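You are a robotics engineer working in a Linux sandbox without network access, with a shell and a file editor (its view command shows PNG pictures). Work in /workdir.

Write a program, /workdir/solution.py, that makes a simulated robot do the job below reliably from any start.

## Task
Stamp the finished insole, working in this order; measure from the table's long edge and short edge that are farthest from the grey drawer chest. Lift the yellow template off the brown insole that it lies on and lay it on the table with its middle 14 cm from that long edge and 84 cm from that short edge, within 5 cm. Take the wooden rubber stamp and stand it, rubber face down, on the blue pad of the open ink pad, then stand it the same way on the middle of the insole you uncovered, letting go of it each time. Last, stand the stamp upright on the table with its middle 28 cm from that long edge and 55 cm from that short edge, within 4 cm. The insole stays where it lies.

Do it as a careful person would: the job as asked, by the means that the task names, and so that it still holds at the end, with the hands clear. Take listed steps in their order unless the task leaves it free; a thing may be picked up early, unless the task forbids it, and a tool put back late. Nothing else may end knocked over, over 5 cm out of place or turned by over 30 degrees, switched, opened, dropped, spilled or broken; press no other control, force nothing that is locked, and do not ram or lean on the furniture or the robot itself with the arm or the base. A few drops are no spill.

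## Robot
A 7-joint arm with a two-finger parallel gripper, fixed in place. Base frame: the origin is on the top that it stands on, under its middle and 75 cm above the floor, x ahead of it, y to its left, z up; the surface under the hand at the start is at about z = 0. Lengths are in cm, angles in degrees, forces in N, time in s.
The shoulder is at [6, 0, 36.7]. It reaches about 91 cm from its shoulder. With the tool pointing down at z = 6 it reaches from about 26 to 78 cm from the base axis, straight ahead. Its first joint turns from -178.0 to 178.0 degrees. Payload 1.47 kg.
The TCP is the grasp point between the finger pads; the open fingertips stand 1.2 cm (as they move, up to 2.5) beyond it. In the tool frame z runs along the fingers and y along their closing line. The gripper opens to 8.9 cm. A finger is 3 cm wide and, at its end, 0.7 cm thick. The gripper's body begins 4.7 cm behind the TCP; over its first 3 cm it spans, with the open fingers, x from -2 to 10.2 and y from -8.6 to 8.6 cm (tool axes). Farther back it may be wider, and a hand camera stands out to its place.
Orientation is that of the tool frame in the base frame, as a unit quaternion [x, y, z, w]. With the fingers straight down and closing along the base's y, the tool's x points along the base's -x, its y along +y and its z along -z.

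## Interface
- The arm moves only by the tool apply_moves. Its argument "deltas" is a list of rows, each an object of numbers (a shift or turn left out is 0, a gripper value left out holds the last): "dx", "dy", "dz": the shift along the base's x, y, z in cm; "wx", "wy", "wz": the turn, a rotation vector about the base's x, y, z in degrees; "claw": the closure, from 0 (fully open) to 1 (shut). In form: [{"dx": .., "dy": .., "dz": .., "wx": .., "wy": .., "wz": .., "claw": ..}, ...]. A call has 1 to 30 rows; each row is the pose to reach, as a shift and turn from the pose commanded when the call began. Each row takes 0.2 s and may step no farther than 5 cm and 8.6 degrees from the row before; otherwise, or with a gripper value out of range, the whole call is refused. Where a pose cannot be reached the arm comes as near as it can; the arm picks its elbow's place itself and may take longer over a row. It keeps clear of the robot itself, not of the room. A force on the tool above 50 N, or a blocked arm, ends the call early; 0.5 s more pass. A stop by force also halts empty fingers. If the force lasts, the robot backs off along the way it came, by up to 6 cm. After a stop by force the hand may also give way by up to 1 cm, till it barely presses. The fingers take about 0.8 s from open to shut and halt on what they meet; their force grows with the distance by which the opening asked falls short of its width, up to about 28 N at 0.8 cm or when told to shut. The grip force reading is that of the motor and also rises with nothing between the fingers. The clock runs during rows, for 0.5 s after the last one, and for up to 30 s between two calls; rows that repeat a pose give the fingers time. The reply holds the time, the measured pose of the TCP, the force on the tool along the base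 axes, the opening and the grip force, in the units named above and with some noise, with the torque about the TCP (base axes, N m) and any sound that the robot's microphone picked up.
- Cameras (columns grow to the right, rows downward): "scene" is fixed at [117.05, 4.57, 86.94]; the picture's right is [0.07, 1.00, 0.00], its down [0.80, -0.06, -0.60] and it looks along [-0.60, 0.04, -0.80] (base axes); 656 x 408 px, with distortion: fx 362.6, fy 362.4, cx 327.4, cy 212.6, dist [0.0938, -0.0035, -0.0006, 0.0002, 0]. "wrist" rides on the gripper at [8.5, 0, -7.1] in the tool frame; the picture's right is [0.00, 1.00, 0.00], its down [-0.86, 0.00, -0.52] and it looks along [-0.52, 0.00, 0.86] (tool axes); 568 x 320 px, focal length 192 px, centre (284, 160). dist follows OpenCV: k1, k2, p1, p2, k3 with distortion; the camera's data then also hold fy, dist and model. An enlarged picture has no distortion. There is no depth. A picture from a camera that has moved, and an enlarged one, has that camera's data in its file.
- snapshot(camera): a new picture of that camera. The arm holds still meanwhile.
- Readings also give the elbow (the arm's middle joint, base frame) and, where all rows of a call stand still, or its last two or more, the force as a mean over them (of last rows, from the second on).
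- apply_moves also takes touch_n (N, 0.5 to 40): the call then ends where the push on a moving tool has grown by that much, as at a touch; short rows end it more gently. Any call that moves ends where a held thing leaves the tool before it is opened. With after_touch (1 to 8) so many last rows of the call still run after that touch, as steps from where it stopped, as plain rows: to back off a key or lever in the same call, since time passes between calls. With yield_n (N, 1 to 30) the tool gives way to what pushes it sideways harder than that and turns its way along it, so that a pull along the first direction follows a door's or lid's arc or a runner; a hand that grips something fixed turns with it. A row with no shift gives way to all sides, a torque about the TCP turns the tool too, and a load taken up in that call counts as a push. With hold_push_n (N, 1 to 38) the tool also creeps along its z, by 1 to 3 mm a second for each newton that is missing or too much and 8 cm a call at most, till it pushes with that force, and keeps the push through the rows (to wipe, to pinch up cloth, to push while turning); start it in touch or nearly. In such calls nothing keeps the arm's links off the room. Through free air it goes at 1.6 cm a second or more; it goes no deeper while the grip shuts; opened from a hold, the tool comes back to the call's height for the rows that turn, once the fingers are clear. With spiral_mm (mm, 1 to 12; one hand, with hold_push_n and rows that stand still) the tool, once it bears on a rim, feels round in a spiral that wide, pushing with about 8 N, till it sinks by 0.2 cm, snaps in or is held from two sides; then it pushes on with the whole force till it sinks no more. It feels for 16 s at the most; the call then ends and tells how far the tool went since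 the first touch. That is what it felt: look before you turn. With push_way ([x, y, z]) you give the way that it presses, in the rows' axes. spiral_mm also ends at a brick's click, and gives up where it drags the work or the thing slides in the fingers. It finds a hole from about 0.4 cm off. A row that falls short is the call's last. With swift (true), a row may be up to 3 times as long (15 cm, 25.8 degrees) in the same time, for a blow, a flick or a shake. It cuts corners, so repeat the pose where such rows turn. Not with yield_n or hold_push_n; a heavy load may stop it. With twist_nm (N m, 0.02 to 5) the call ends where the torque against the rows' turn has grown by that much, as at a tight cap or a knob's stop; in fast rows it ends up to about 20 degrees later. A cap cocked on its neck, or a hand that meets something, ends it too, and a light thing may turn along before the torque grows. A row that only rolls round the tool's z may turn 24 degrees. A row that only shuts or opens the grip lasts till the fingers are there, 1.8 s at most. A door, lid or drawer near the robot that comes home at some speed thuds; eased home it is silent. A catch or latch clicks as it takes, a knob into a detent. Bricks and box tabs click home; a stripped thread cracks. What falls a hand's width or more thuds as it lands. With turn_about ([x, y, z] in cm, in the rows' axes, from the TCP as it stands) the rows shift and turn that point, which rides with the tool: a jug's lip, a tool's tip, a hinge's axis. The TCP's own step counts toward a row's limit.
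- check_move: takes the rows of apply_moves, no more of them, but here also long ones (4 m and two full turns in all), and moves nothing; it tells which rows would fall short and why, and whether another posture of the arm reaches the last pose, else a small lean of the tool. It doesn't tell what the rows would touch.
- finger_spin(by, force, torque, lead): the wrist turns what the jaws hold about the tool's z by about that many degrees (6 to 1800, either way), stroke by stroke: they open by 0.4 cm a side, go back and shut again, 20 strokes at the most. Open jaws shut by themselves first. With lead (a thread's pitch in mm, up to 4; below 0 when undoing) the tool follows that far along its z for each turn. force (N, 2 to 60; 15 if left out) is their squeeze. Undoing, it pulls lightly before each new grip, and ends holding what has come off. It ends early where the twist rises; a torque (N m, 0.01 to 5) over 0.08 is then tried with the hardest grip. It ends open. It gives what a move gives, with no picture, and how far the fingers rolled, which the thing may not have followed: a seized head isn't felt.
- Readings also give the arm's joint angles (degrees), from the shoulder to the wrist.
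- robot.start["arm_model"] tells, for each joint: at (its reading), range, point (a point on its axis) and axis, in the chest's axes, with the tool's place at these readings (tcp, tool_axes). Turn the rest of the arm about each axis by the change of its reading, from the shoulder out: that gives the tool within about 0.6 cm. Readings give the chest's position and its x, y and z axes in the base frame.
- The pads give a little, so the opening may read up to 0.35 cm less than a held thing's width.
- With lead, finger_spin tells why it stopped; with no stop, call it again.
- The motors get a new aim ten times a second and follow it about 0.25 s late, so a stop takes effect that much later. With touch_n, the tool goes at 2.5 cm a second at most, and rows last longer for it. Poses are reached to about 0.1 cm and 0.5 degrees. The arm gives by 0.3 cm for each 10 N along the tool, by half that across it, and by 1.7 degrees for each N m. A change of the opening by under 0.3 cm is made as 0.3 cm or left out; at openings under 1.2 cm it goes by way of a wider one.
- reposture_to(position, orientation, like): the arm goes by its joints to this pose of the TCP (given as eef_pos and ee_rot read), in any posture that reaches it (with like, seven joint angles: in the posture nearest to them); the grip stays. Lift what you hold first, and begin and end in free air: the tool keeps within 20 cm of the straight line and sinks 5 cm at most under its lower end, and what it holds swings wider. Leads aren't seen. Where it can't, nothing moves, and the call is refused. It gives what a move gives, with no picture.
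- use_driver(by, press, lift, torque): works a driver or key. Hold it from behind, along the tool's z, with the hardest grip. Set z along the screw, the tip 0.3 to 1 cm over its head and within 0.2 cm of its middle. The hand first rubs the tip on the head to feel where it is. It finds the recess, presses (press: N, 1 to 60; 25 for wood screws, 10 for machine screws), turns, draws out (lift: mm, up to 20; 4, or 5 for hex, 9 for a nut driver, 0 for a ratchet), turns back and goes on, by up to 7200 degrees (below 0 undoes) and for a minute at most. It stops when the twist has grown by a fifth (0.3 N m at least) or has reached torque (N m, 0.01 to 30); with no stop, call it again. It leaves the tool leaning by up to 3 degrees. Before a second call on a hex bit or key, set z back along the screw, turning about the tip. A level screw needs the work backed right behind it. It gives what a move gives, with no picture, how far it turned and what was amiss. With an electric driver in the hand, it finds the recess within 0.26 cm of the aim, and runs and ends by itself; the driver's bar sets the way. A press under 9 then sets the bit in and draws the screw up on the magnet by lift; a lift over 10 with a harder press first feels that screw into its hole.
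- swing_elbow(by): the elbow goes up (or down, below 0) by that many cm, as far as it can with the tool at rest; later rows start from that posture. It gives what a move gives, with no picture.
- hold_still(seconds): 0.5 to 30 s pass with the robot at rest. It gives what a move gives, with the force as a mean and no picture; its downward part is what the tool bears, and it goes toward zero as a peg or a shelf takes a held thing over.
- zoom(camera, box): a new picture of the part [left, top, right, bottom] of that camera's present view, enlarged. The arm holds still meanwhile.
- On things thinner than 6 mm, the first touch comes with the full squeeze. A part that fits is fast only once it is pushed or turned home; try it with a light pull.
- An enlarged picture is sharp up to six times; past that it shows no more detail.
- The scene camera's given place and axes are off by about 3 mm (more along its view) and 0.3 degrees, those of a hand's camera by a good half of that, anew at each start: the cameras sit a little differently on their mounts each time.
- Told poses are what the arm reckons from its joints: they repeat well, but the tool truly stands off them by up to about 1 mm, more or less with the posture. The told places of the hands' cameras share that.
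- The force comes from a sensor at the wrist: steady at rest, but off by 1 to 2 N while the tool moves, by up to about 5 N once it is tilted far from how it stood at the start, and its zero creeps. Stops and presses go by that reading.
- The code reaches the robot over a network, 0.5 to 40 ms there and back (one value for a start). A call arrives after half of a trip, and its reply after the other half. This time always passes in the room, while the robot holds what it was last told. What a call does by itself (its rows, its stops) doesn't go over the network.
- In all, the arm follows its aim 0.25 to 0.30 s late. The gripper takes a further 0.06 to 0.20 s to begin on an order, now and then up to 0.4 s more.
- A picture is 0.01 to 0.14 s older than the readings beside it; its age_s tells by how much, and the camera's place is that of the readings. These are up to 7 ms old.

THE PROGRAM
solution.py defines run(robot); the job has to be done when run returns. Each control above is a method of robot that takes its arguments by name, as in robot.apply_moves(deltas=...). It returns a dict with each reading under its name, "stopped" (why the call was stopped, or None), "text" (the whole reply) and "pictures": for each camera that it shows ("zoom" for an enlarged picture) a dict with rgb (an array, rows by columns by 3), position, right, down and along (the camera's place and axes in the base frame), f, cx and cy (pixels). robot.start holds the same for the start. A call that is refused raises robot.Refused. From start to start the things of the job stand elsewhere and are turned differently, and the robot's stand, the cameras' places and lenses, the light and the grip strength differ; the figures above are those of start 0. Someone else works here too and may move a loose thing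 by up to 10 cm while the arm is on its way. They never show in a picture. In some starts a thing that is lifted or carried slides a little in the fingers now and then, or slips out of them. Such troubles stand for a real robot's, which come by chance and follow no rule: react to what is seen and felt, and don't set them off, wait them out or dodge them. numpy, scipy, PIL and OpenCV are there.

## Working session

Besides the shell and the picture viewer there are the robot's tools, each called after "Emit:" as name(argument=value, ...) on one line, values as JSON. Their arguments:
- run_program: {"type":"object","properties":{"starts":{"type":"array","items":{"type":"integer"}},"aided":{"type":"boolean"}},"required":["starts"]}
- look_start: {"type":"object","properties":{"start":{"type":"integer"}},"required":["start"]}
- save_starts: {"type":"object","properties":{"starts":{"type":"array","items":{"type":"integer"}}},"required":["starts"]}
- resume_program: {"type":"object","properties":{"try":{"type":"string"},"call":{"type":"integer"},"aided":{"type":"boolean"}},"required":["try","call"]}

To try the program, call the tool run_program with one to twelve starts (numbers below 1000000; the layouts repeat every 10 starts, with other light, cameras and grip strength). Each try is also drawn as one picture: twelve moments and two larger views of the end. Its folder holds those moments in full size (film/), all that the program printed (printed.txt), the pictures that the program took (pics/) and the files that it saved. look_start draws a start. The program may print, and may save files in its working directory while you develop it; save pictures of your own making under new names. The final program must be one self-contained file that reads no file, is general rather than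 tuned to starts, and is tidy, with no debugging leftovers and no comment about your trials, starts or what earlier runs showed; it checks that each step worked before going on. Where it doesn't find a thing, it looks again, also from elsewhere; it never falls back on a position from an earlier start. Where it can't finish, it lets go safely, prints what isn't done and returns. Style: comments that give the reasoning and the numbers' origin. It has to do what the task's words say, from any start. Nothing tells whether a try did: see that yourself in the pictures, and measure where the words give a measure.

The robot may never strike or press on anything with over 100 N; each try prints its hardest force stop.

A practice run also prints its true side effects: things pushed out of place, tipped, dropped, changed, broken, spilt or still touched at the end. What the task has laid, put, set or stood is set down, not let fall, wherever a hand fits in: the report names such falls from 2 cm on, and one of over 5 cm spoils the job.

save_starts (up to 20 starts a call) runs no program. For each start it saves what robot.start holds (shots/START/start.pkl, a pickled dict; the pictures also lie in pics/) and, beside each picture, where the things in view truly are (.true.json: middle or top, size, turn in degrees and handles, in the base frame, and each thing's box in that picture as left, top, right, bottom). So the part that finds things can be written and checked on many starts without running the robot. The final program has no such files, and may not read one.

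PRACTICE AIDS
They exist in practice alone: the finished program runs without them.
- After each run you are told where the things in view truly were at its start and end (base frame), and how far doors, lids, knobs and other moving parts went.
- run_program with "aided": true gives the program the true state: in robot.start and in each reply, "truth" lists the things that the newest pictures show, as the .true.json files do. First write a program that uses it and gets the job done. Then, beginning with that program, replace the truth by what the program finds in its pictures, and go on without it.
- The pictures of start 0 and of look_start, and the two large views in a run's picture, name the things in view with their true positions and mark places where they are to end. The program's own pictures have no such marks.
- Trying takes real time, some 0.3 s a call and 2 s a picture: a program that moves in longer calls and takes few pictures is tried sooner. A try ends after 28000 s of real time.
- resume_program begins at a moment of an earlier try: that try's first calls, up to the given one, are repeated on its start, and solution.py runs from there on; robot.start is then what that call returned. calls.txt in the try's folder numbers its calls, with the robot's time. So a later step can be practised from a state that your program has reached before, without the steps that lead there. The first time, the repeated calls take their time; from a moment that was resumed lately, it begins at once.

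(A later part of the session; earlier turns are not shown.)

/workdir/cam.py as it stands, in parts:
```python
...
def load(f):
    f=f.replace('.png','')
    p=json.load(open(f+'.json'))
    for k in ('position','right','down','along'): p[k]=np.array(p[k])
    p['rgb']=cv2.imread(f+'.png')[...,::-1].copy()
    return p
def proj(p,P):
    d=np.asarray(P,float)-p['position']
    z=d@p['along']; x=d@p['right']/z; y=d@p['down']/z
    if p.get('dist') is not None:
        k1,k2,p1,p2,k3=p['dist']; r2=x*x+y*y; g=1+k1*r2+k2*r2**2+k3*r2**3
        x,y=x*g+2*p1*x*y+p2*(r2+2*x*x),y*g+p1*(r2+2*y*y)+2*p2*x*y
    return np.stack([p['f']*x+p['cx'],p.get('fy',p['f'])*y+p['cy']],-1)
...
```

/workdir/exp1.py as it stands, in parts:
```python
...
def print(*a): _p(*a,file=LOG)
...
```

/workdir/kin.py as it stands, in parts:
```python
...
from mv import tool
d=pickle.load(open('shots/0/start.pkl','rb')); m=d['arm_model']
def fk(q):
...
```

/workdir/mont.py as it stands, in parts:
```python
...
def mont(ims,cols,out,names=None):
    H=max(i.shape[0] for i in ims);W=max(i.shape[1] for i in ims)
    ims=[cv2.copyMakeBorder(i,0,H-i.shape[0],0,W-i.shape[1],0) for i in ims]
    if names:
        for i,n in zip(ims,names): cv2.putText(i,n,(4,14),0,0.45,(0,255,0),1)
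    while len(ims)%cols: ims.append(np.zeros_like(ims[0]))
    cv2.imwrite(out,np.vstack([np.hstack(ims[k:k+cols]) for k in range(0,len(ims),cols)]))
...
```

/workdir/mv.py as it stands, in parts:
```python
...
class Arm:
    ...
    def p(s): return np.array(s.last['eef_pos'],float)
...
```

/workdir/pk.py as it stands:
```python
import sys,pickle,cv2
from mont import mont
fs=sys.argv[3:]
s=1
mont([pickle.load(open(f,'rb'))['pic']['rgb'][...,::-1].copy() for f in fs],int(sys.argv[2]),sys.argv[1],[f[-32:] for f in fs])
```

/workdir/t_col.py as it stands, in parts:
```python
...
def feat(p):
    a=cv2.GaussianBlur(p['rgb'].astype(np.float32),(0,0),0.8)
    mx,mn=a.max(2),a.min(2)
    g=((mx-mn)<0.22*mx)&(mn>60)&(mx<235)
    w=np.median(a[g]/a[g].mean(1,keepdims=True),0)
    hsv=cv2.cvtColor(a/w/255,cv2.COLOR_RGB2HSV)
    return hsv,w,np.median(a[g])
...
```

```bash
cd /workdir; python3 pk.py view/m1.png 3 runs/008_start5/d0[0-8]*.pkl; cat mont.py; cat shots/0/pics/000_scene.true.json | head -c 5000
```

```text
import sys,cv2,numpy as np
def mont(ims,cols,out,names=None):
    H=max(i.shape[0] for i in ims);W=max(i.shape[1] for i in ims)
    ims=[cv2.copyMakeBorder(i,0,H-i.shape[0],0,W-i.shape[1],0) for i in ims]
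    if names:
        for i,n in zip(ims,names): cv2.putText(i,n,(4,14),0,0.45,(0,255,0),1)
    while len(ims)%cols: ims.append(np.zeros_like(ims[0]))
    cv2.imwrite(out,np.vstack([np.hstack(ims[k:k+cols]) for k in range(0,len(ims),cols)]))
if __name__=='__main__':
    fs=sys.argv[3:]
    mont([cv2.imread(f) for f in fs],int(sys.argv[2]),sys.argv[1],[f[-32:] for f in fs])
{"time_s": 0.0, "things": [{"name": "right marking template", "centre": [42.6, 23.8, 1.0], "size": [23.1, 10.8, 1.3], "yaw": -72.0, "tilt": 8, "foot_top_z": [-0.9, 3.0], "box": [336, 173, 404, 202]}, {"name": "table front strip", "top": [20.0, 21.5, 0.0], "size": [72.0, 23.0], "yaw": 180.0}, {"name": "rubber stamp", "centre": [70.4, 17.8, 3.9], "size": [6.2, 2.8, 7.7], "yaw": -56.0, "tilt": 0, "foot_top_z": [0.0, 7.7], "box": [352, 249, 376, 276]}, {"name": "ink pad", "top": [56.6, -5.4, 1.4], "size": [9.6, 5.8], "yaw": 82.0}, {"name": "right insole", "centre": [48.1, 19.0, 0.6], "size": [25.4, 9.2, 1.1], "yaw": -90.0, "tilt": 0, "foot_top_z": [0.0, 1.1], "box": [316, 191, 399, 215]}, {"name": "table marking spot", "top": [73.0, 10.0, 0.0], "size": [48.0, 22.0], "yaw": 180.0}, {"name": "marked left insole", "centre": [29.4, -4.5, 7.4], "size": [25.4, 9.2, 1.1], "yaw": 86.0, "tilt": 1, "foot_top_z": [6.6, 8.3], "box": [238, 136, 319, 158]}, {"name": "marked left insole", "centre": [29.7, -3.9, 6.8], "size": [25.4, 9.2, 1.1], "yaw": 87.0, "tilt": 1, "foot_top_z": [5.9, 7.7], "box": [240, 144, 320, 159]}, {"name": "marked left insole", "centre": [29.9, -4.5, 6.2], "size": [25.4, 9.2, 1.1], "yaw": 87.0, "tilt": 1, "foot_top_z": [5.4, 7.1], "box": [238, 149, 317, 161]}, {"name": "marked left insole", "centre": [30.7, -4.6, 4.9], "size": [25.4, 9.2, 1.1], "yaw": 90.0, "tilt": 1, "foot_top_z": [4.1, 5.6], "box":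 [238, 154, 315, 165]}, {"name": "marked left insole", "centre": [30.4, -3.2, 5.5], "size": [25.4, 9.2, 1.1], "yaw": 91.0, "tilt": 1, "foot_top_z": [4.7, 6.3], "box": [243, 148, 323, 163]}, {"name": "marked left insole", "centre": [30.9, -4.1, 4.3], "size": [25.4, 9.2, 1.1], "yaw": 91.0, "tilt": 1, "foot_top_z": [3.5, 5.0], "box": [242, 158, 319, 167]}, {"name": "marked left insole", "centre": [31.3, -5.0, 3.7], "size": [25.4, 9.2, 1.1], "yaw": 93.0, "tilt": 1, "foot_top_z": [3.0, 4.4], "box": [238, 160, 311, 169]}, {"name": "marked left insole", "centre": [31.9, -5.5, 3.1], "size": [25.4, 9.2, 1.1], "yaw": 93.0, "tilt": 0, "foot_top_z": [2.4, 3.8], "box": [237, 162, 315, 171]}, {"name": "marked left insole", "centre": [31.7, -4.9, 2.5], "size": [25.4, 9.2, 1.1], "yaw": 91.0, "tilt": 0, "foot_top_z": [1.8, 3.1], "box": [252, 162, 318, 173]}, {"name": "tally counter count key", "centre": [19.0, -21.4, 5.2], "moves": "slides", "axis": [0.0, 0.0, -1.0], "now": -0.0, "shut_open": [0.0, 0.4], "box": [225, 129, 231, 135]}]}
```

View /workdir/view/m1.png

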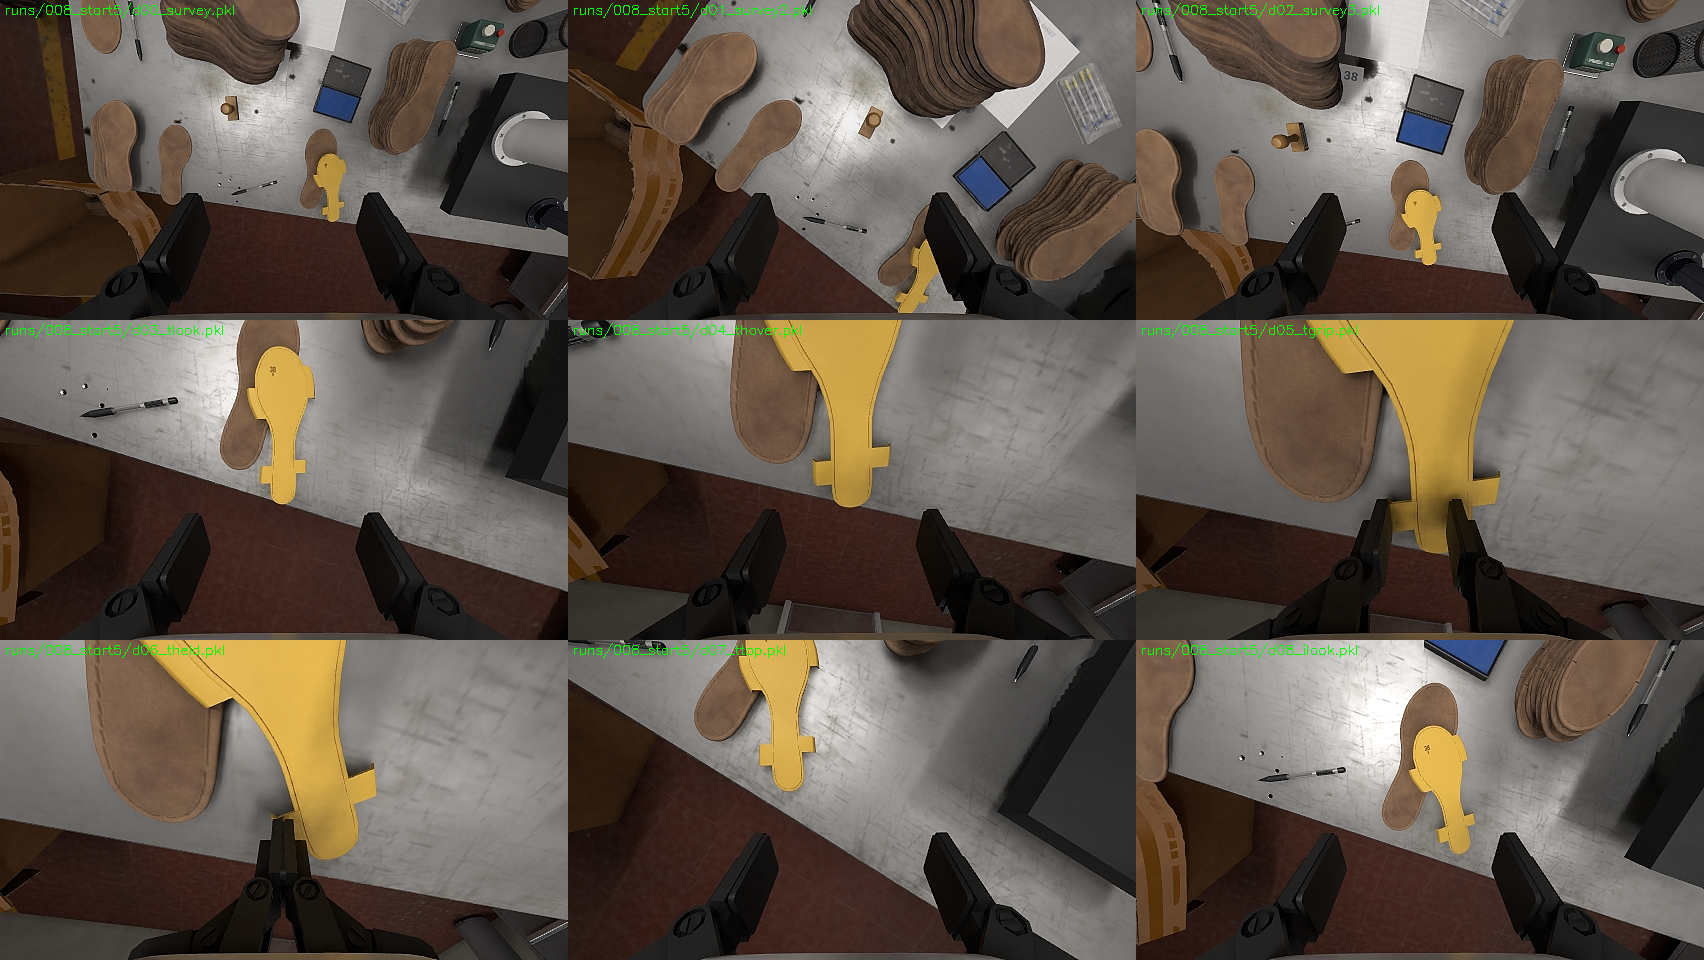

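View /workdir/start0/pics/000_scene.png

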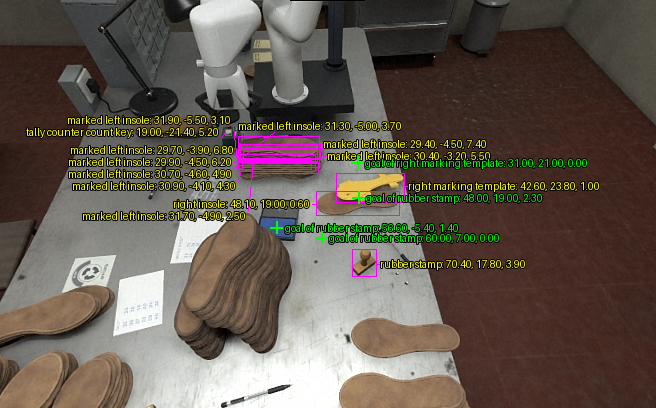

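```bash
cd /workdir; cat > t_wb.py <<'E'
from t_col import *
for run in sorted(glob.glob('runs/00[678]_start*')):
    out=[]
    for f in sorted(glob.glob(run+'/d*.pkl')):
        tag=f.split('_')[-1][:-4]
        if tag not in('survey','survey2','thover','shover0','shover1','shover2'): continue
        d=pickle.load(open(f,'rb')); h,w,l=feat(d['pic'])
        out.append('%.3f/%.3f %3d'%(w[0]/w[1],w[2]/w[1],l))
    print(run[5:],' | '.join(out))
print(d['pic'].keys())
E
python3 t_wb.py; python3 pk.py view/m1.png 3 runs/008_start9/d{09,10,11,12,13,15,17,18,20}*.pkl
```

```text
006_start3 1.025/0.945 150 | 1.027/0.951 137 | 1.025/0.940 170 | 1.029/0.943 131 | 1.027/0.942 135
007_start0 1.056/0.942 138 | 1.055/0.941 133 | 1.056/0.942 148 | 1.061/0.937 153 | 1.058/0.940 147
007_start1 0.988/1.021 137 | 0.988/1.020 117 | 0.988/1.022 118 | 0.987/1.021 118 | 0.988/1.021 128
007_start2 1.066/0.963 141 | 1.065/0.962 122 | 1.067/0.961 137 | 1.068/0.959 130 | 1.066/0.962 146
007_start4 1.055/0.925 146 | 1.057/0.922 147 | 1.054/0.924 156 | 1.058/0.921 135 | 1.055/0.924 154
007_start5 1.021/0.979 123 | 1.021/0.978 134
007_start6 1.029/0.966 129 | 1.041/0.954 133 | 1.030/0.964 143 | 1.029/0.966 128 | 1.026/0.968 147
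008_start10 1.038/1.035 132 | 1.039/1.035 144 | 1.035/1.014 141 | 1.036/1.042 139 | 1.040/1.031 134 | 1.037/1.037 140
008_start11 1.005/0.998 143 | 1.007/0.996 133 | 1.004/0.998 123 | 1.005/0.996 133 | 1.006/0.997 122 | 1.007/0.996 141
008_start12 1.054/0.949 146 | 1.053/0.949 145 | 1.061/0.943 141 | 1.052/0.949 139 | 1.054/0.948 141 | 1.052/0.951 148
008_start13 1.042/0.914 151 | 1.040/0.914 149 | 1.044/0.912 162 | 1.039/0.915 160 | 1.040/0.912 142 | 1.040/0.914 157
008_start14 1.029/0.974 117 | 1.031/0.971 134 | 1.026/0.982  98 | 1.029/0.972 122 | 1.031/0.971 124 | 1.031/0.971 137
008_start15 0.995/0.981 141 | 0.997/0.979 142 | 0.992/0.981 129 | 0.995/0.979 134 | 0.995/0.979 131 | 0.996/0.980 139
008_start5 1.021/0.979 123 | 1.022/0.979 126 | 1.022/0.977 117 | 1.022/0.977 120 | 1.021/0.979 129 | 1.021/0.979 122
008_start7 1.034/0.969 145 | 1.033/0.970 130 | 1.037/0.965 136 | 1.031/0.970 141 | 1.033/0.969 115 | 1.032/0.970 127
008_start8 1.016/0.996 137 | 1.016/0.993 136 | 1.021/0.999 132 | 1.015/0.993 139 | 1.016/0.993 127 | 1.015/0.994 132
008_start9 1.083/0.912 133 | 1.087/0.910 135 | 1.081/0.912 128 | 1.085/0.910 144 | 1.087/0.909 132 | 1.086/0.910 140
dict_keys(['position', 'right', 'down', 'along', 'f', 'cx', 'cy', 'age_s', 'rgb'])
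```

View /workdir/view/m1.png

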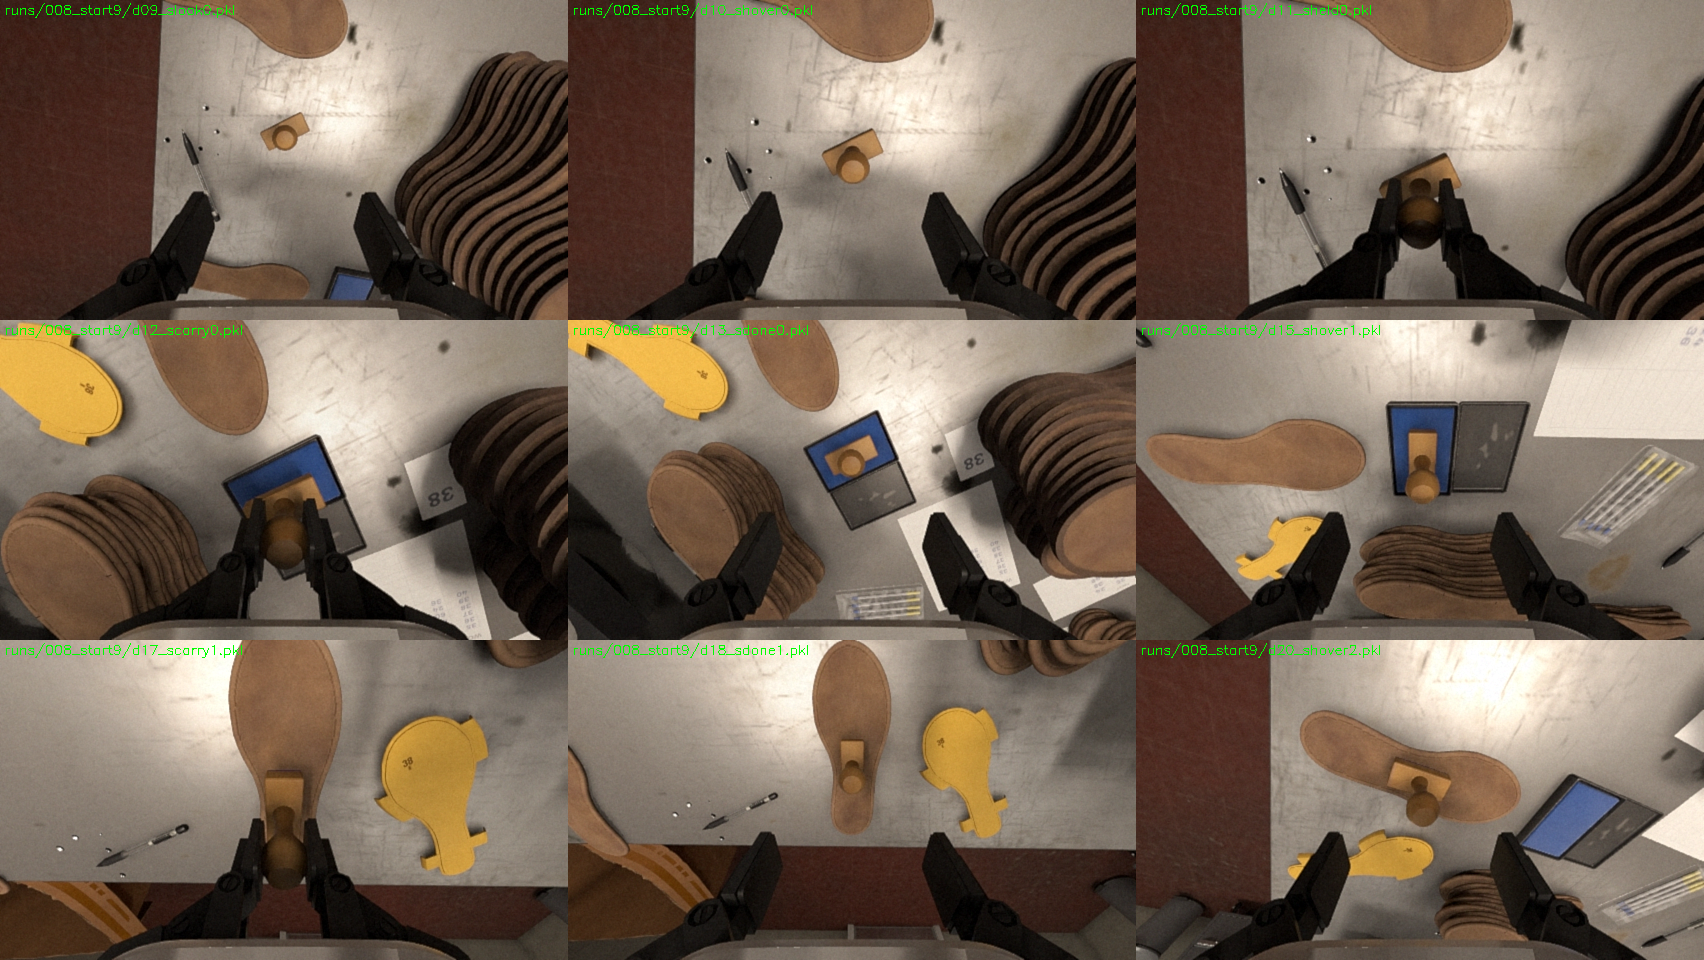

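```bash
cd /workdir; cat > v0.py <<'E'
import cv2, numpy as np, pickle, glob
from mont import mont
def ramp(x,lo,hi): return np.clip((x-lo)/(hi-lo),0,1)
def maps(rgb):
    a=cv2.GaussianBlur(rgb.astype(np.float32),(0,0),0.8)
    mx,mn=a.max(2),a.min(2)
    g=((mx-mn)<0.22*mx)&(mn>60)&(mx<235)
    a=a/np.median(a[g]/a[g].mean(1,keepdims=True),0)
    r,g,b=a.transpose(2,0,1)+2
    return (g-b)/r,(r-g)/r,a
if __name__=='__main__':
    ims=[]
    for run in ['008_start9','008_start10','008_start13','008_start14','007_start1']:
        for tag in ('survey','shover2'):
            d=pickle.load(open(glob.glob(f'runs/{run}/d*_{tag}.pkl')[0],'rb'))
            Y,X,a=maps(d['pic']['rgb'])
            sl=np.s_[0:240,140:430]
            ims+= [d['pic']['rgb'][...,::-1][sl].copy(),cv2.applyColorMap((ramp(Y,0,0.5)*255).astype(np.uint8),cv2.COLORMAP_JET)[sl].copy(),cv2.applyColorMap((ramp(X,0,0.5)*255).astype(np.uint8),cv2.COLORMAP_JET)[sl].copy()]
    mont(ims,6,'view/m1.png')
E
python3 v0.py
```

```text
(no output)
```

View /workdir/view/m1.png

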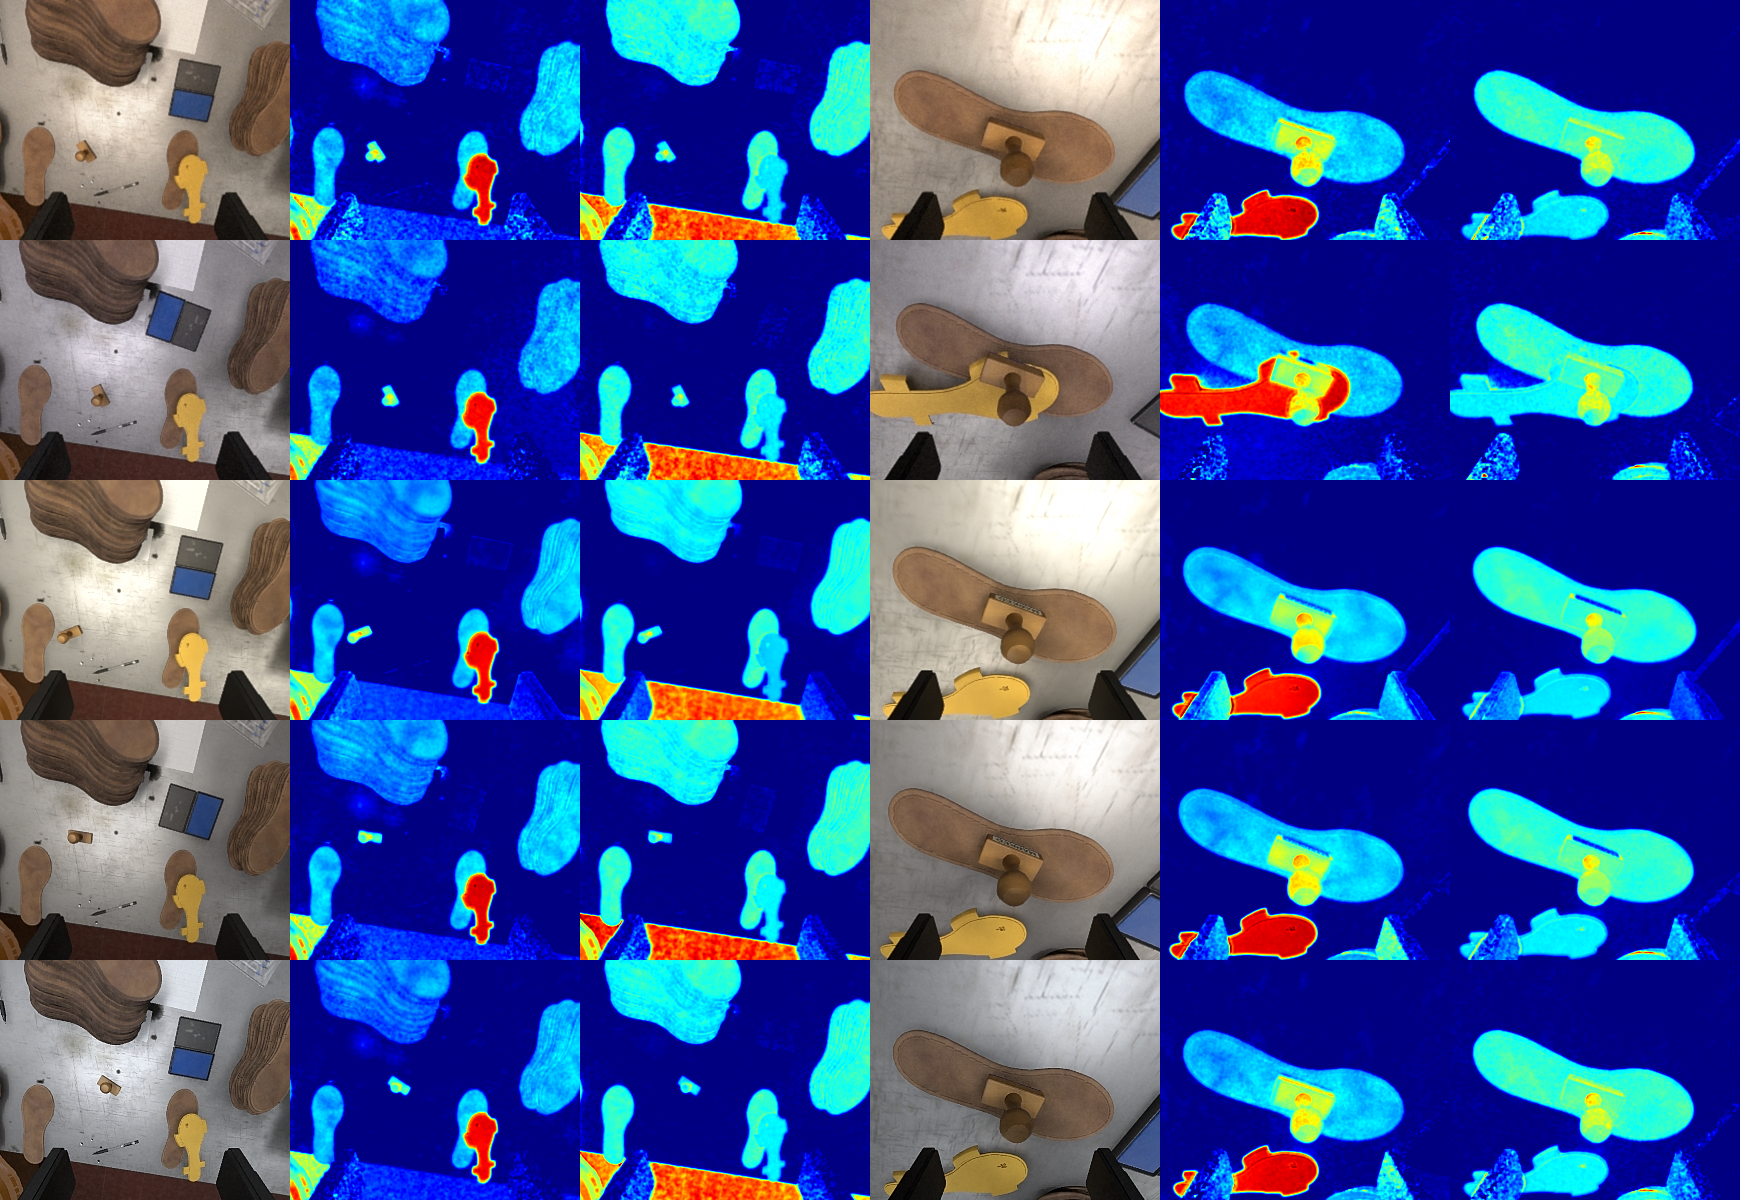

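```bash
cd /workdir; python3 - <<'E'
import pickle,numpy as np,glob,cv2
from cam import *
from mont import mont
d=pickle.load(open('shots/0/start.pkl','rb')); m=d['arm_model']
for k in m: print(k,np.round(m[k],2).tolist())
print([k for k in d])
for f in sorted(glob.glob('runs/00[678]*/d*_ttop.pkl')):
    d=pickle.load(open(f,'rb')); print(f[5:17],d['T']['right marking template'],end='; ')
ims=[]
for f in sorted(glob.glob('runs/00[678]*/d*_ttop.pkl')):
    d=pickle.load(open(f,'rb')); c,y,t=d['T']['right marking template']; p=d['pic']
    if t!=0: continue
    U,V=np.meshgrid(np.arange(-13,13,0.025),np.arange(6.5,-6.5,-0.025))
    a=np.radians(y+180); P=np.stack([c[0]+U*np.cos(a)-V*np.sin(a),c[1]+U*np.sin(a)+V*np.cos(a),0*U+1.15],-1)
    uv=proj(p,P).astype(np.float32)-0.5
    ims.append(cv2.remap(p['rgb'][...,::-1].copy(),uv[...,0],uv[...,1],cv2.INTER_CUBIC).astype(np.float32))
print(len(ims))
im=np.mean(ims,0).astype(np.uint8)
for u in range(-12,13):
    x=int((u+13)/0.025); im[::4,x]=(255,0,0); cv2.putText(im,str(u),(x,12),0,0.4,(0,255,0))
for v in range(-6,7):
    x=int((6.5-v)/0.025); im[x,::4]=(255,0,0); cv2.putText(im,str(v),(0,x),0,0.4,(0,255,0))
cv2.imwrite('view/m1.png',cv2.resize(im,None,fx=1.5,fy=1.5))
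E
```

```text
at [-56.73, -23.05, 30.24, 156.57, 16.23, 44.72, 139.72]
range [[-175.0, 175.0], [-116.0, 118.0], [-175.0, 175.0], [-3.0, 181.0], [-175.0, 175.0], [-95.0, 178.0], [-175.0, 175.0]]
point [[6.0, 0.0, 0.0], [6.0, 0.0, 0.0], [-0.29, 9.59, 26.96], [4.21, 7.55, 28.74], [28.06, -9.78, 9.67], [28.06, -9.78, 9.67], [33.87, -14.69, -0.02]]
axis [[0.0, 0.0, 1.0], [0.84, 0.55, 0.0], [-0.21, 0.33, 0.92], [0.47, 0.86, -0.2], [0.54, -0.45, -0.71], [0.65, 0.76, -0.0], [0.0, -0.0, -1.0]]Traceback (most recent call last):
  File "<stdin>", line 5, in <module>
    return _wrapfunc(a, 'round', decimals=decimals, out=out)
    return _wrapit(obj, method, *args, **kwds)
    result = getattr(arr, method)(*args, **kwds)
numpy._core._exceptions._UFuncOutputCastingError: Cannot cast ufunc 'multiply' output from dtype('float64') to dtype('bool') with casting rule 'same_kind'
```

View /workdir/view/m1.png

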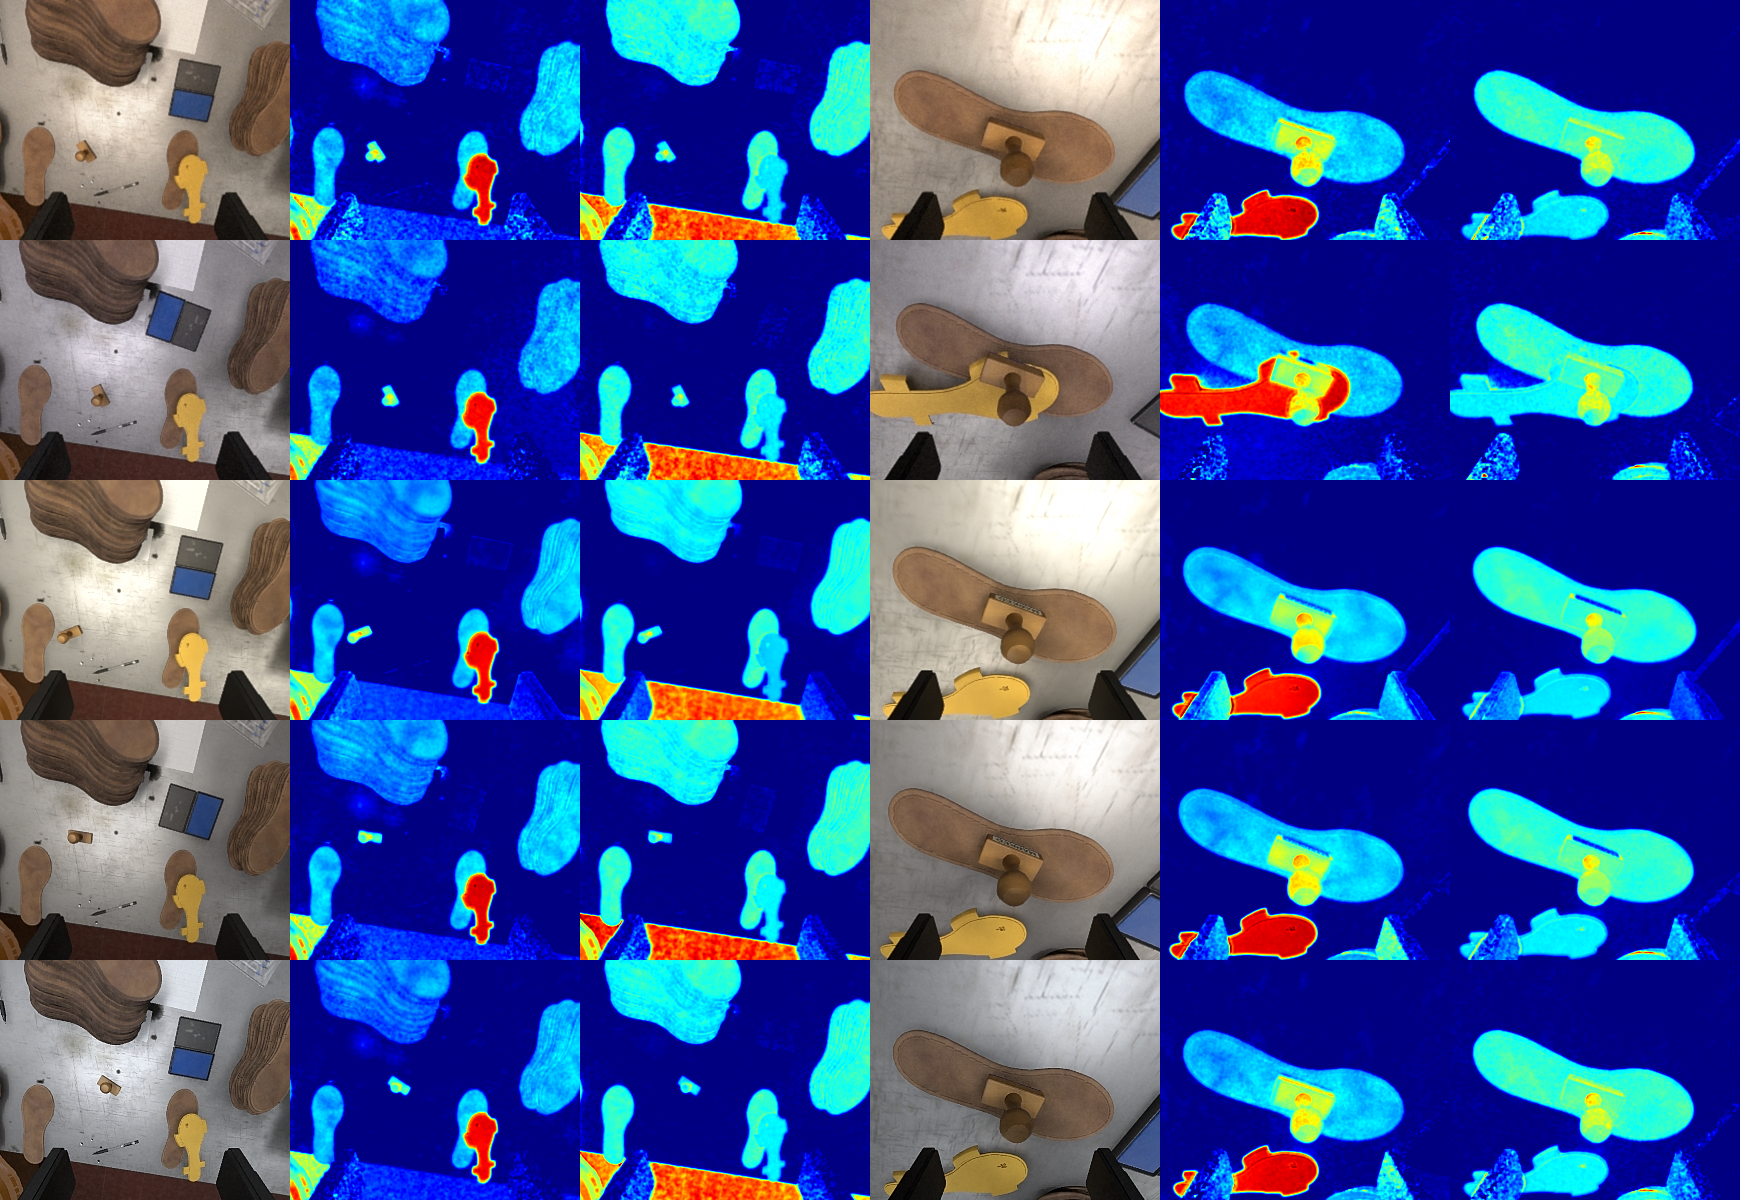

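```bash
cd /workdir; python3 - <<'E'
import pickle,numpy as np,glob,cv2
from cam import *
d=pickle.load(open('shots/0/start.pkl','rb')); m=d['arm_model']
print({k:m[k] for k in m if k not in('at','range','point','axis')})
ims=[]
for f in sorted(glob.glob('runs/00[678]*/d*_ttop.pkl')):
    d=pickle.load(open(f,'rb')); c,y,t=d['T']['right marking template']; p=d['pic']
    if t!=0: continue
    print(f[5:17],c,y)
    U,V=np.meshgrid(np.arange(-13,13,0.025),np.arange(6.5,-6.5,-0.025))
    a=np.radians(y+180); P=np.stack([c[0]+U*np.cos(a)-V*np.sin(a),c[1]+U*np.sin(a)+V*np.cos(a),0*U+1.15],-1)
    uv=proj(p,P).astype(np.float32)-0.5
    ims.append(cv2.remap(p['rgb'][...,::-1].copy(),uv[...,0],uv[...,1],cv2.INTER_CUBIC).astype(np.float32))
im=np.mean(ims,0).astype(np.uint8)
for u in range(-12,13):
    x=int((u+13)/0.025); im[::4,x]=(255,0,0); cv2.putText(im,str(u),(x,12),0,0.4,(0,255,0))
for v in range(-6,7):
    x=int((6.5-v)/0.025); im[x,::4]=(255,0,0); cv2.putText(im,str(v),(0,x),0,0.4,(0,255,0))
cv2.imwrite('view/m2.png',cv2.resize(im,None,fx=1.5,fy=1.5))
E
```

```text
{'slides': [False, False, False, False, False, False, False], 'tcp': [33.88, -14.71, -15.0], 'tool_axes': [[-1.0, -0.0014, -0.0006], [-0.0014, 1.0, -0.001], [0.0006, -0.001, -1.0]]}
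numpy/_core/fromnumeric.py:3860: RuntimeWarning: Mean of empty slice.
  return _methods._mean(a, axis=axis, dtype=dtype,
numpy/_core/_methods.py:144: RuntimeWarning: invalid value encountered in scalar divide
  ret = ret.dtype.type(ret / rcount)
<stdin>:14: RuntimeWarning: invalid value encountered in cast
Traceback (most recent call last):
  File "<stdin>", line 16, in <module>
TypeError: 'numpy.uint8' object does not support item assignment
```

View /workdir/view/m2.png

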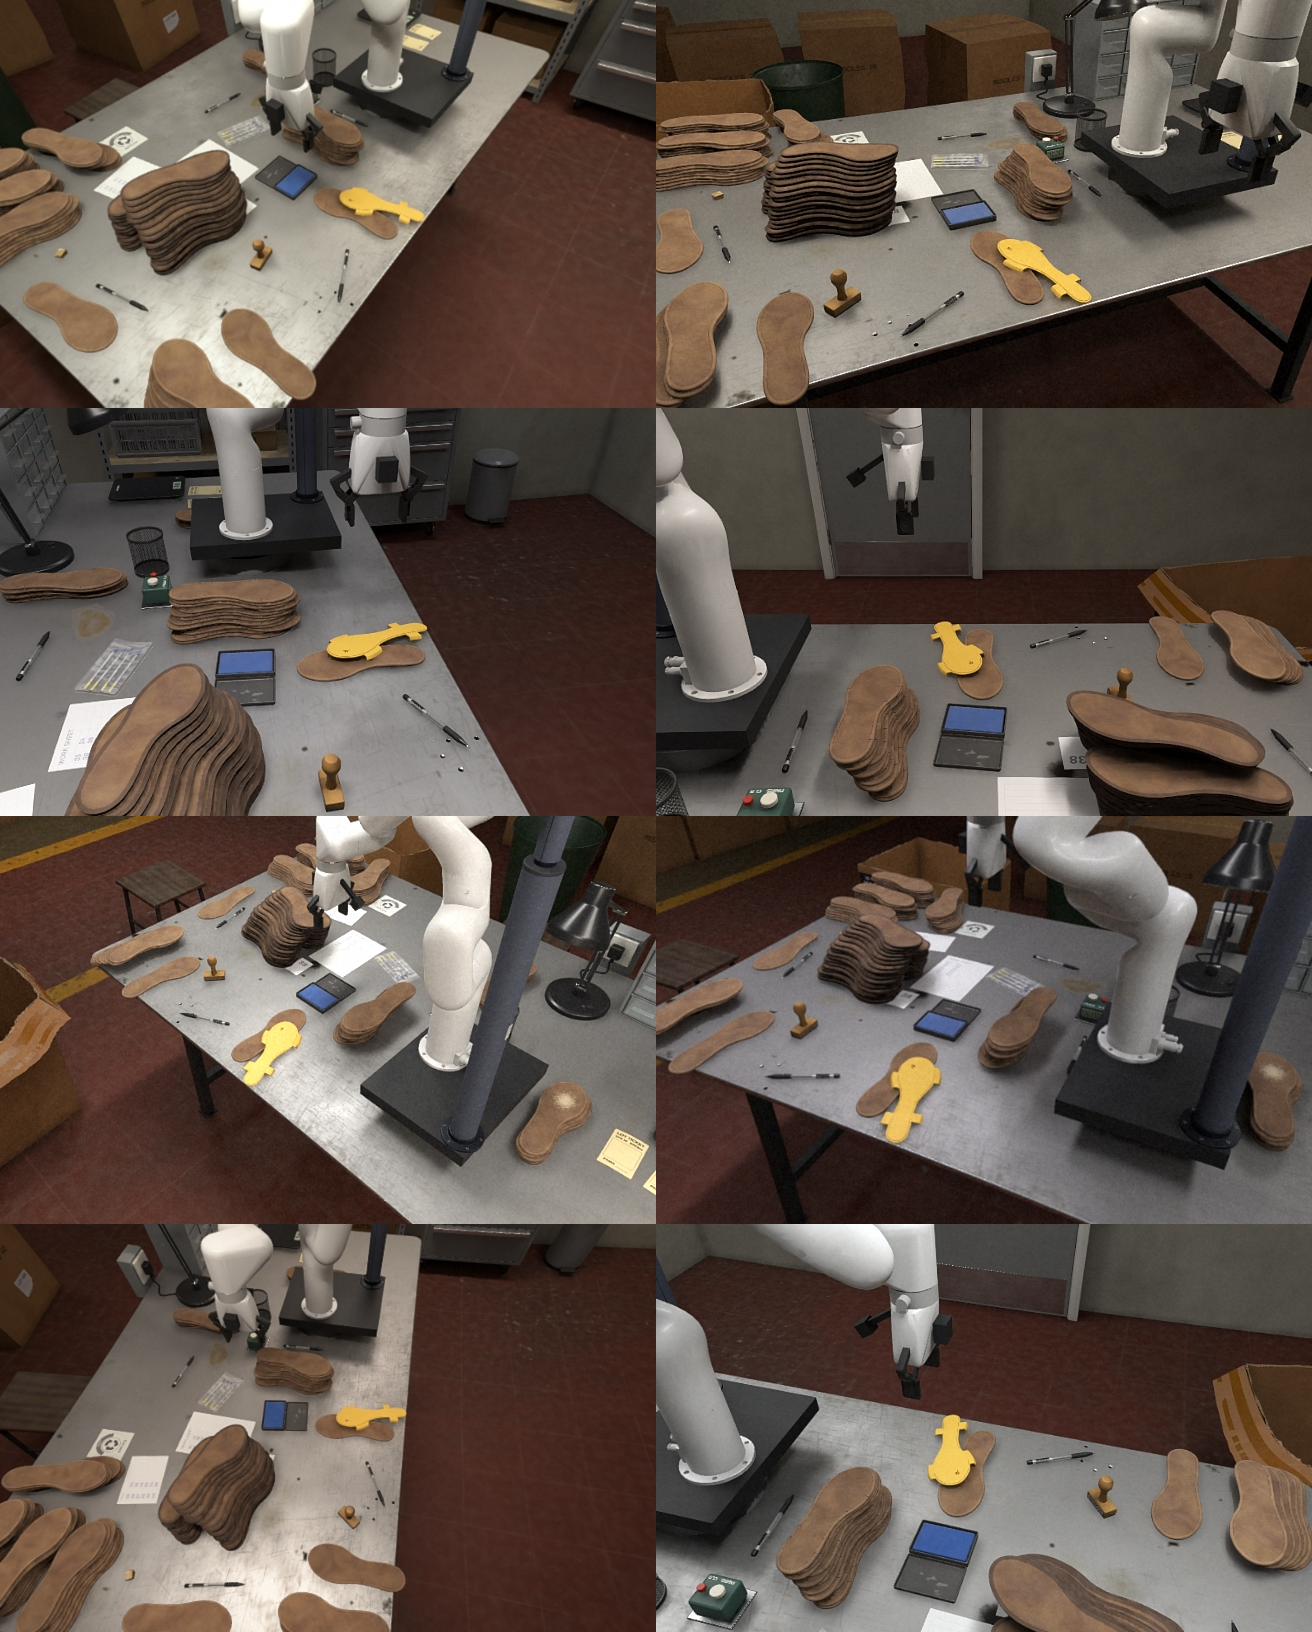

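```bash
cd /workdir; python3 - <<'E'
import pickle,numpy as np,glob,cv2
from cam import *
ims=[]
for f in sorted(glob.glob('runs/00[678]*/d*_ttop.pkl')):
    d=pickle.load(open(f,'rb')); c,y,t=d['T']['right marking template']; p=d['pic']
    print(f[5:17],c,y,t)
    if c[0]>33: continue
    U,V=np.meshgrid(np.arange(-13,13,0.025),np.arange(6.5,-6.5,-0.025))
    a=np.radians(y+180); P=np.stack([c[0]+U*np.cos(a)-V*np.sin(a),c[1]+U*np.sin(a)+V*np.cos(a),0*U+1.15],-1)
    uv=proj(p,P).astype(np.float32)-0.5
    ims.append(cv2.remap(p['rgb'][...,::-1].copy(),uv[...,0],uv[...,1],cv2.INTER_CUBIC).astype(np.float32))
im=np.mean(ims,0).astype(np.uint8)
for u in range(-12,13):
    x=int((u+13)/0.025); im[::4,x]=(255,0,0); cv2.putText(im,str(u),(x,12),0,0.4,(0,255,0))
for v in range(-6,7):
    x=int((6.5-v)/0.025); im[x,::4]=(255,0,0); cv2.putText(im,str(v),(0,x),0,0.4,(0,255,0))
cv2.imwrite('view/tpl_flat.png',cv2.resize(im,None,fx=1.3,fy=1.3))
E
python3 mont.py view/tpl_z.png 2 runs/003_start0/pics/{009,010,012,016}*.png
```

```text
007_start0/d [43.2 24.3  1.1] -71.0 8
007_start1/d [31.5 22.4  0.5] -54.0 1
007_start2/d [31.4 22.3  0.5] -56.0 1
007_start4/d [31.3 22.3  0.5] -55.0 1
007_start6/d [31.5 22.4  0.5] -55.0 1
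008_start10/ [42.6 23.5  1.1] -65.0 8
008_start11/ [31.4 22.3  0.5] -55.0 1
008_start12/ [31.4 22.   0.5] -54.0 1
008_start13/ [31.5 22.2  0.5] -55.0 1
008_start14/ [31.4 22.3  0.5] -55.0 1
008_start15/ [42.7 23.3  1.1] -63.0 8
008_start5/d [41.4 22.4  1. ] -55.0 8
008_start7/d [41.7 22.8  1. ] -61.0 8
008_start8/d [32.9 23.5  0.5] -52.0 1
008_start9/d [31.3 22.4  0.5] -55.0 1
```

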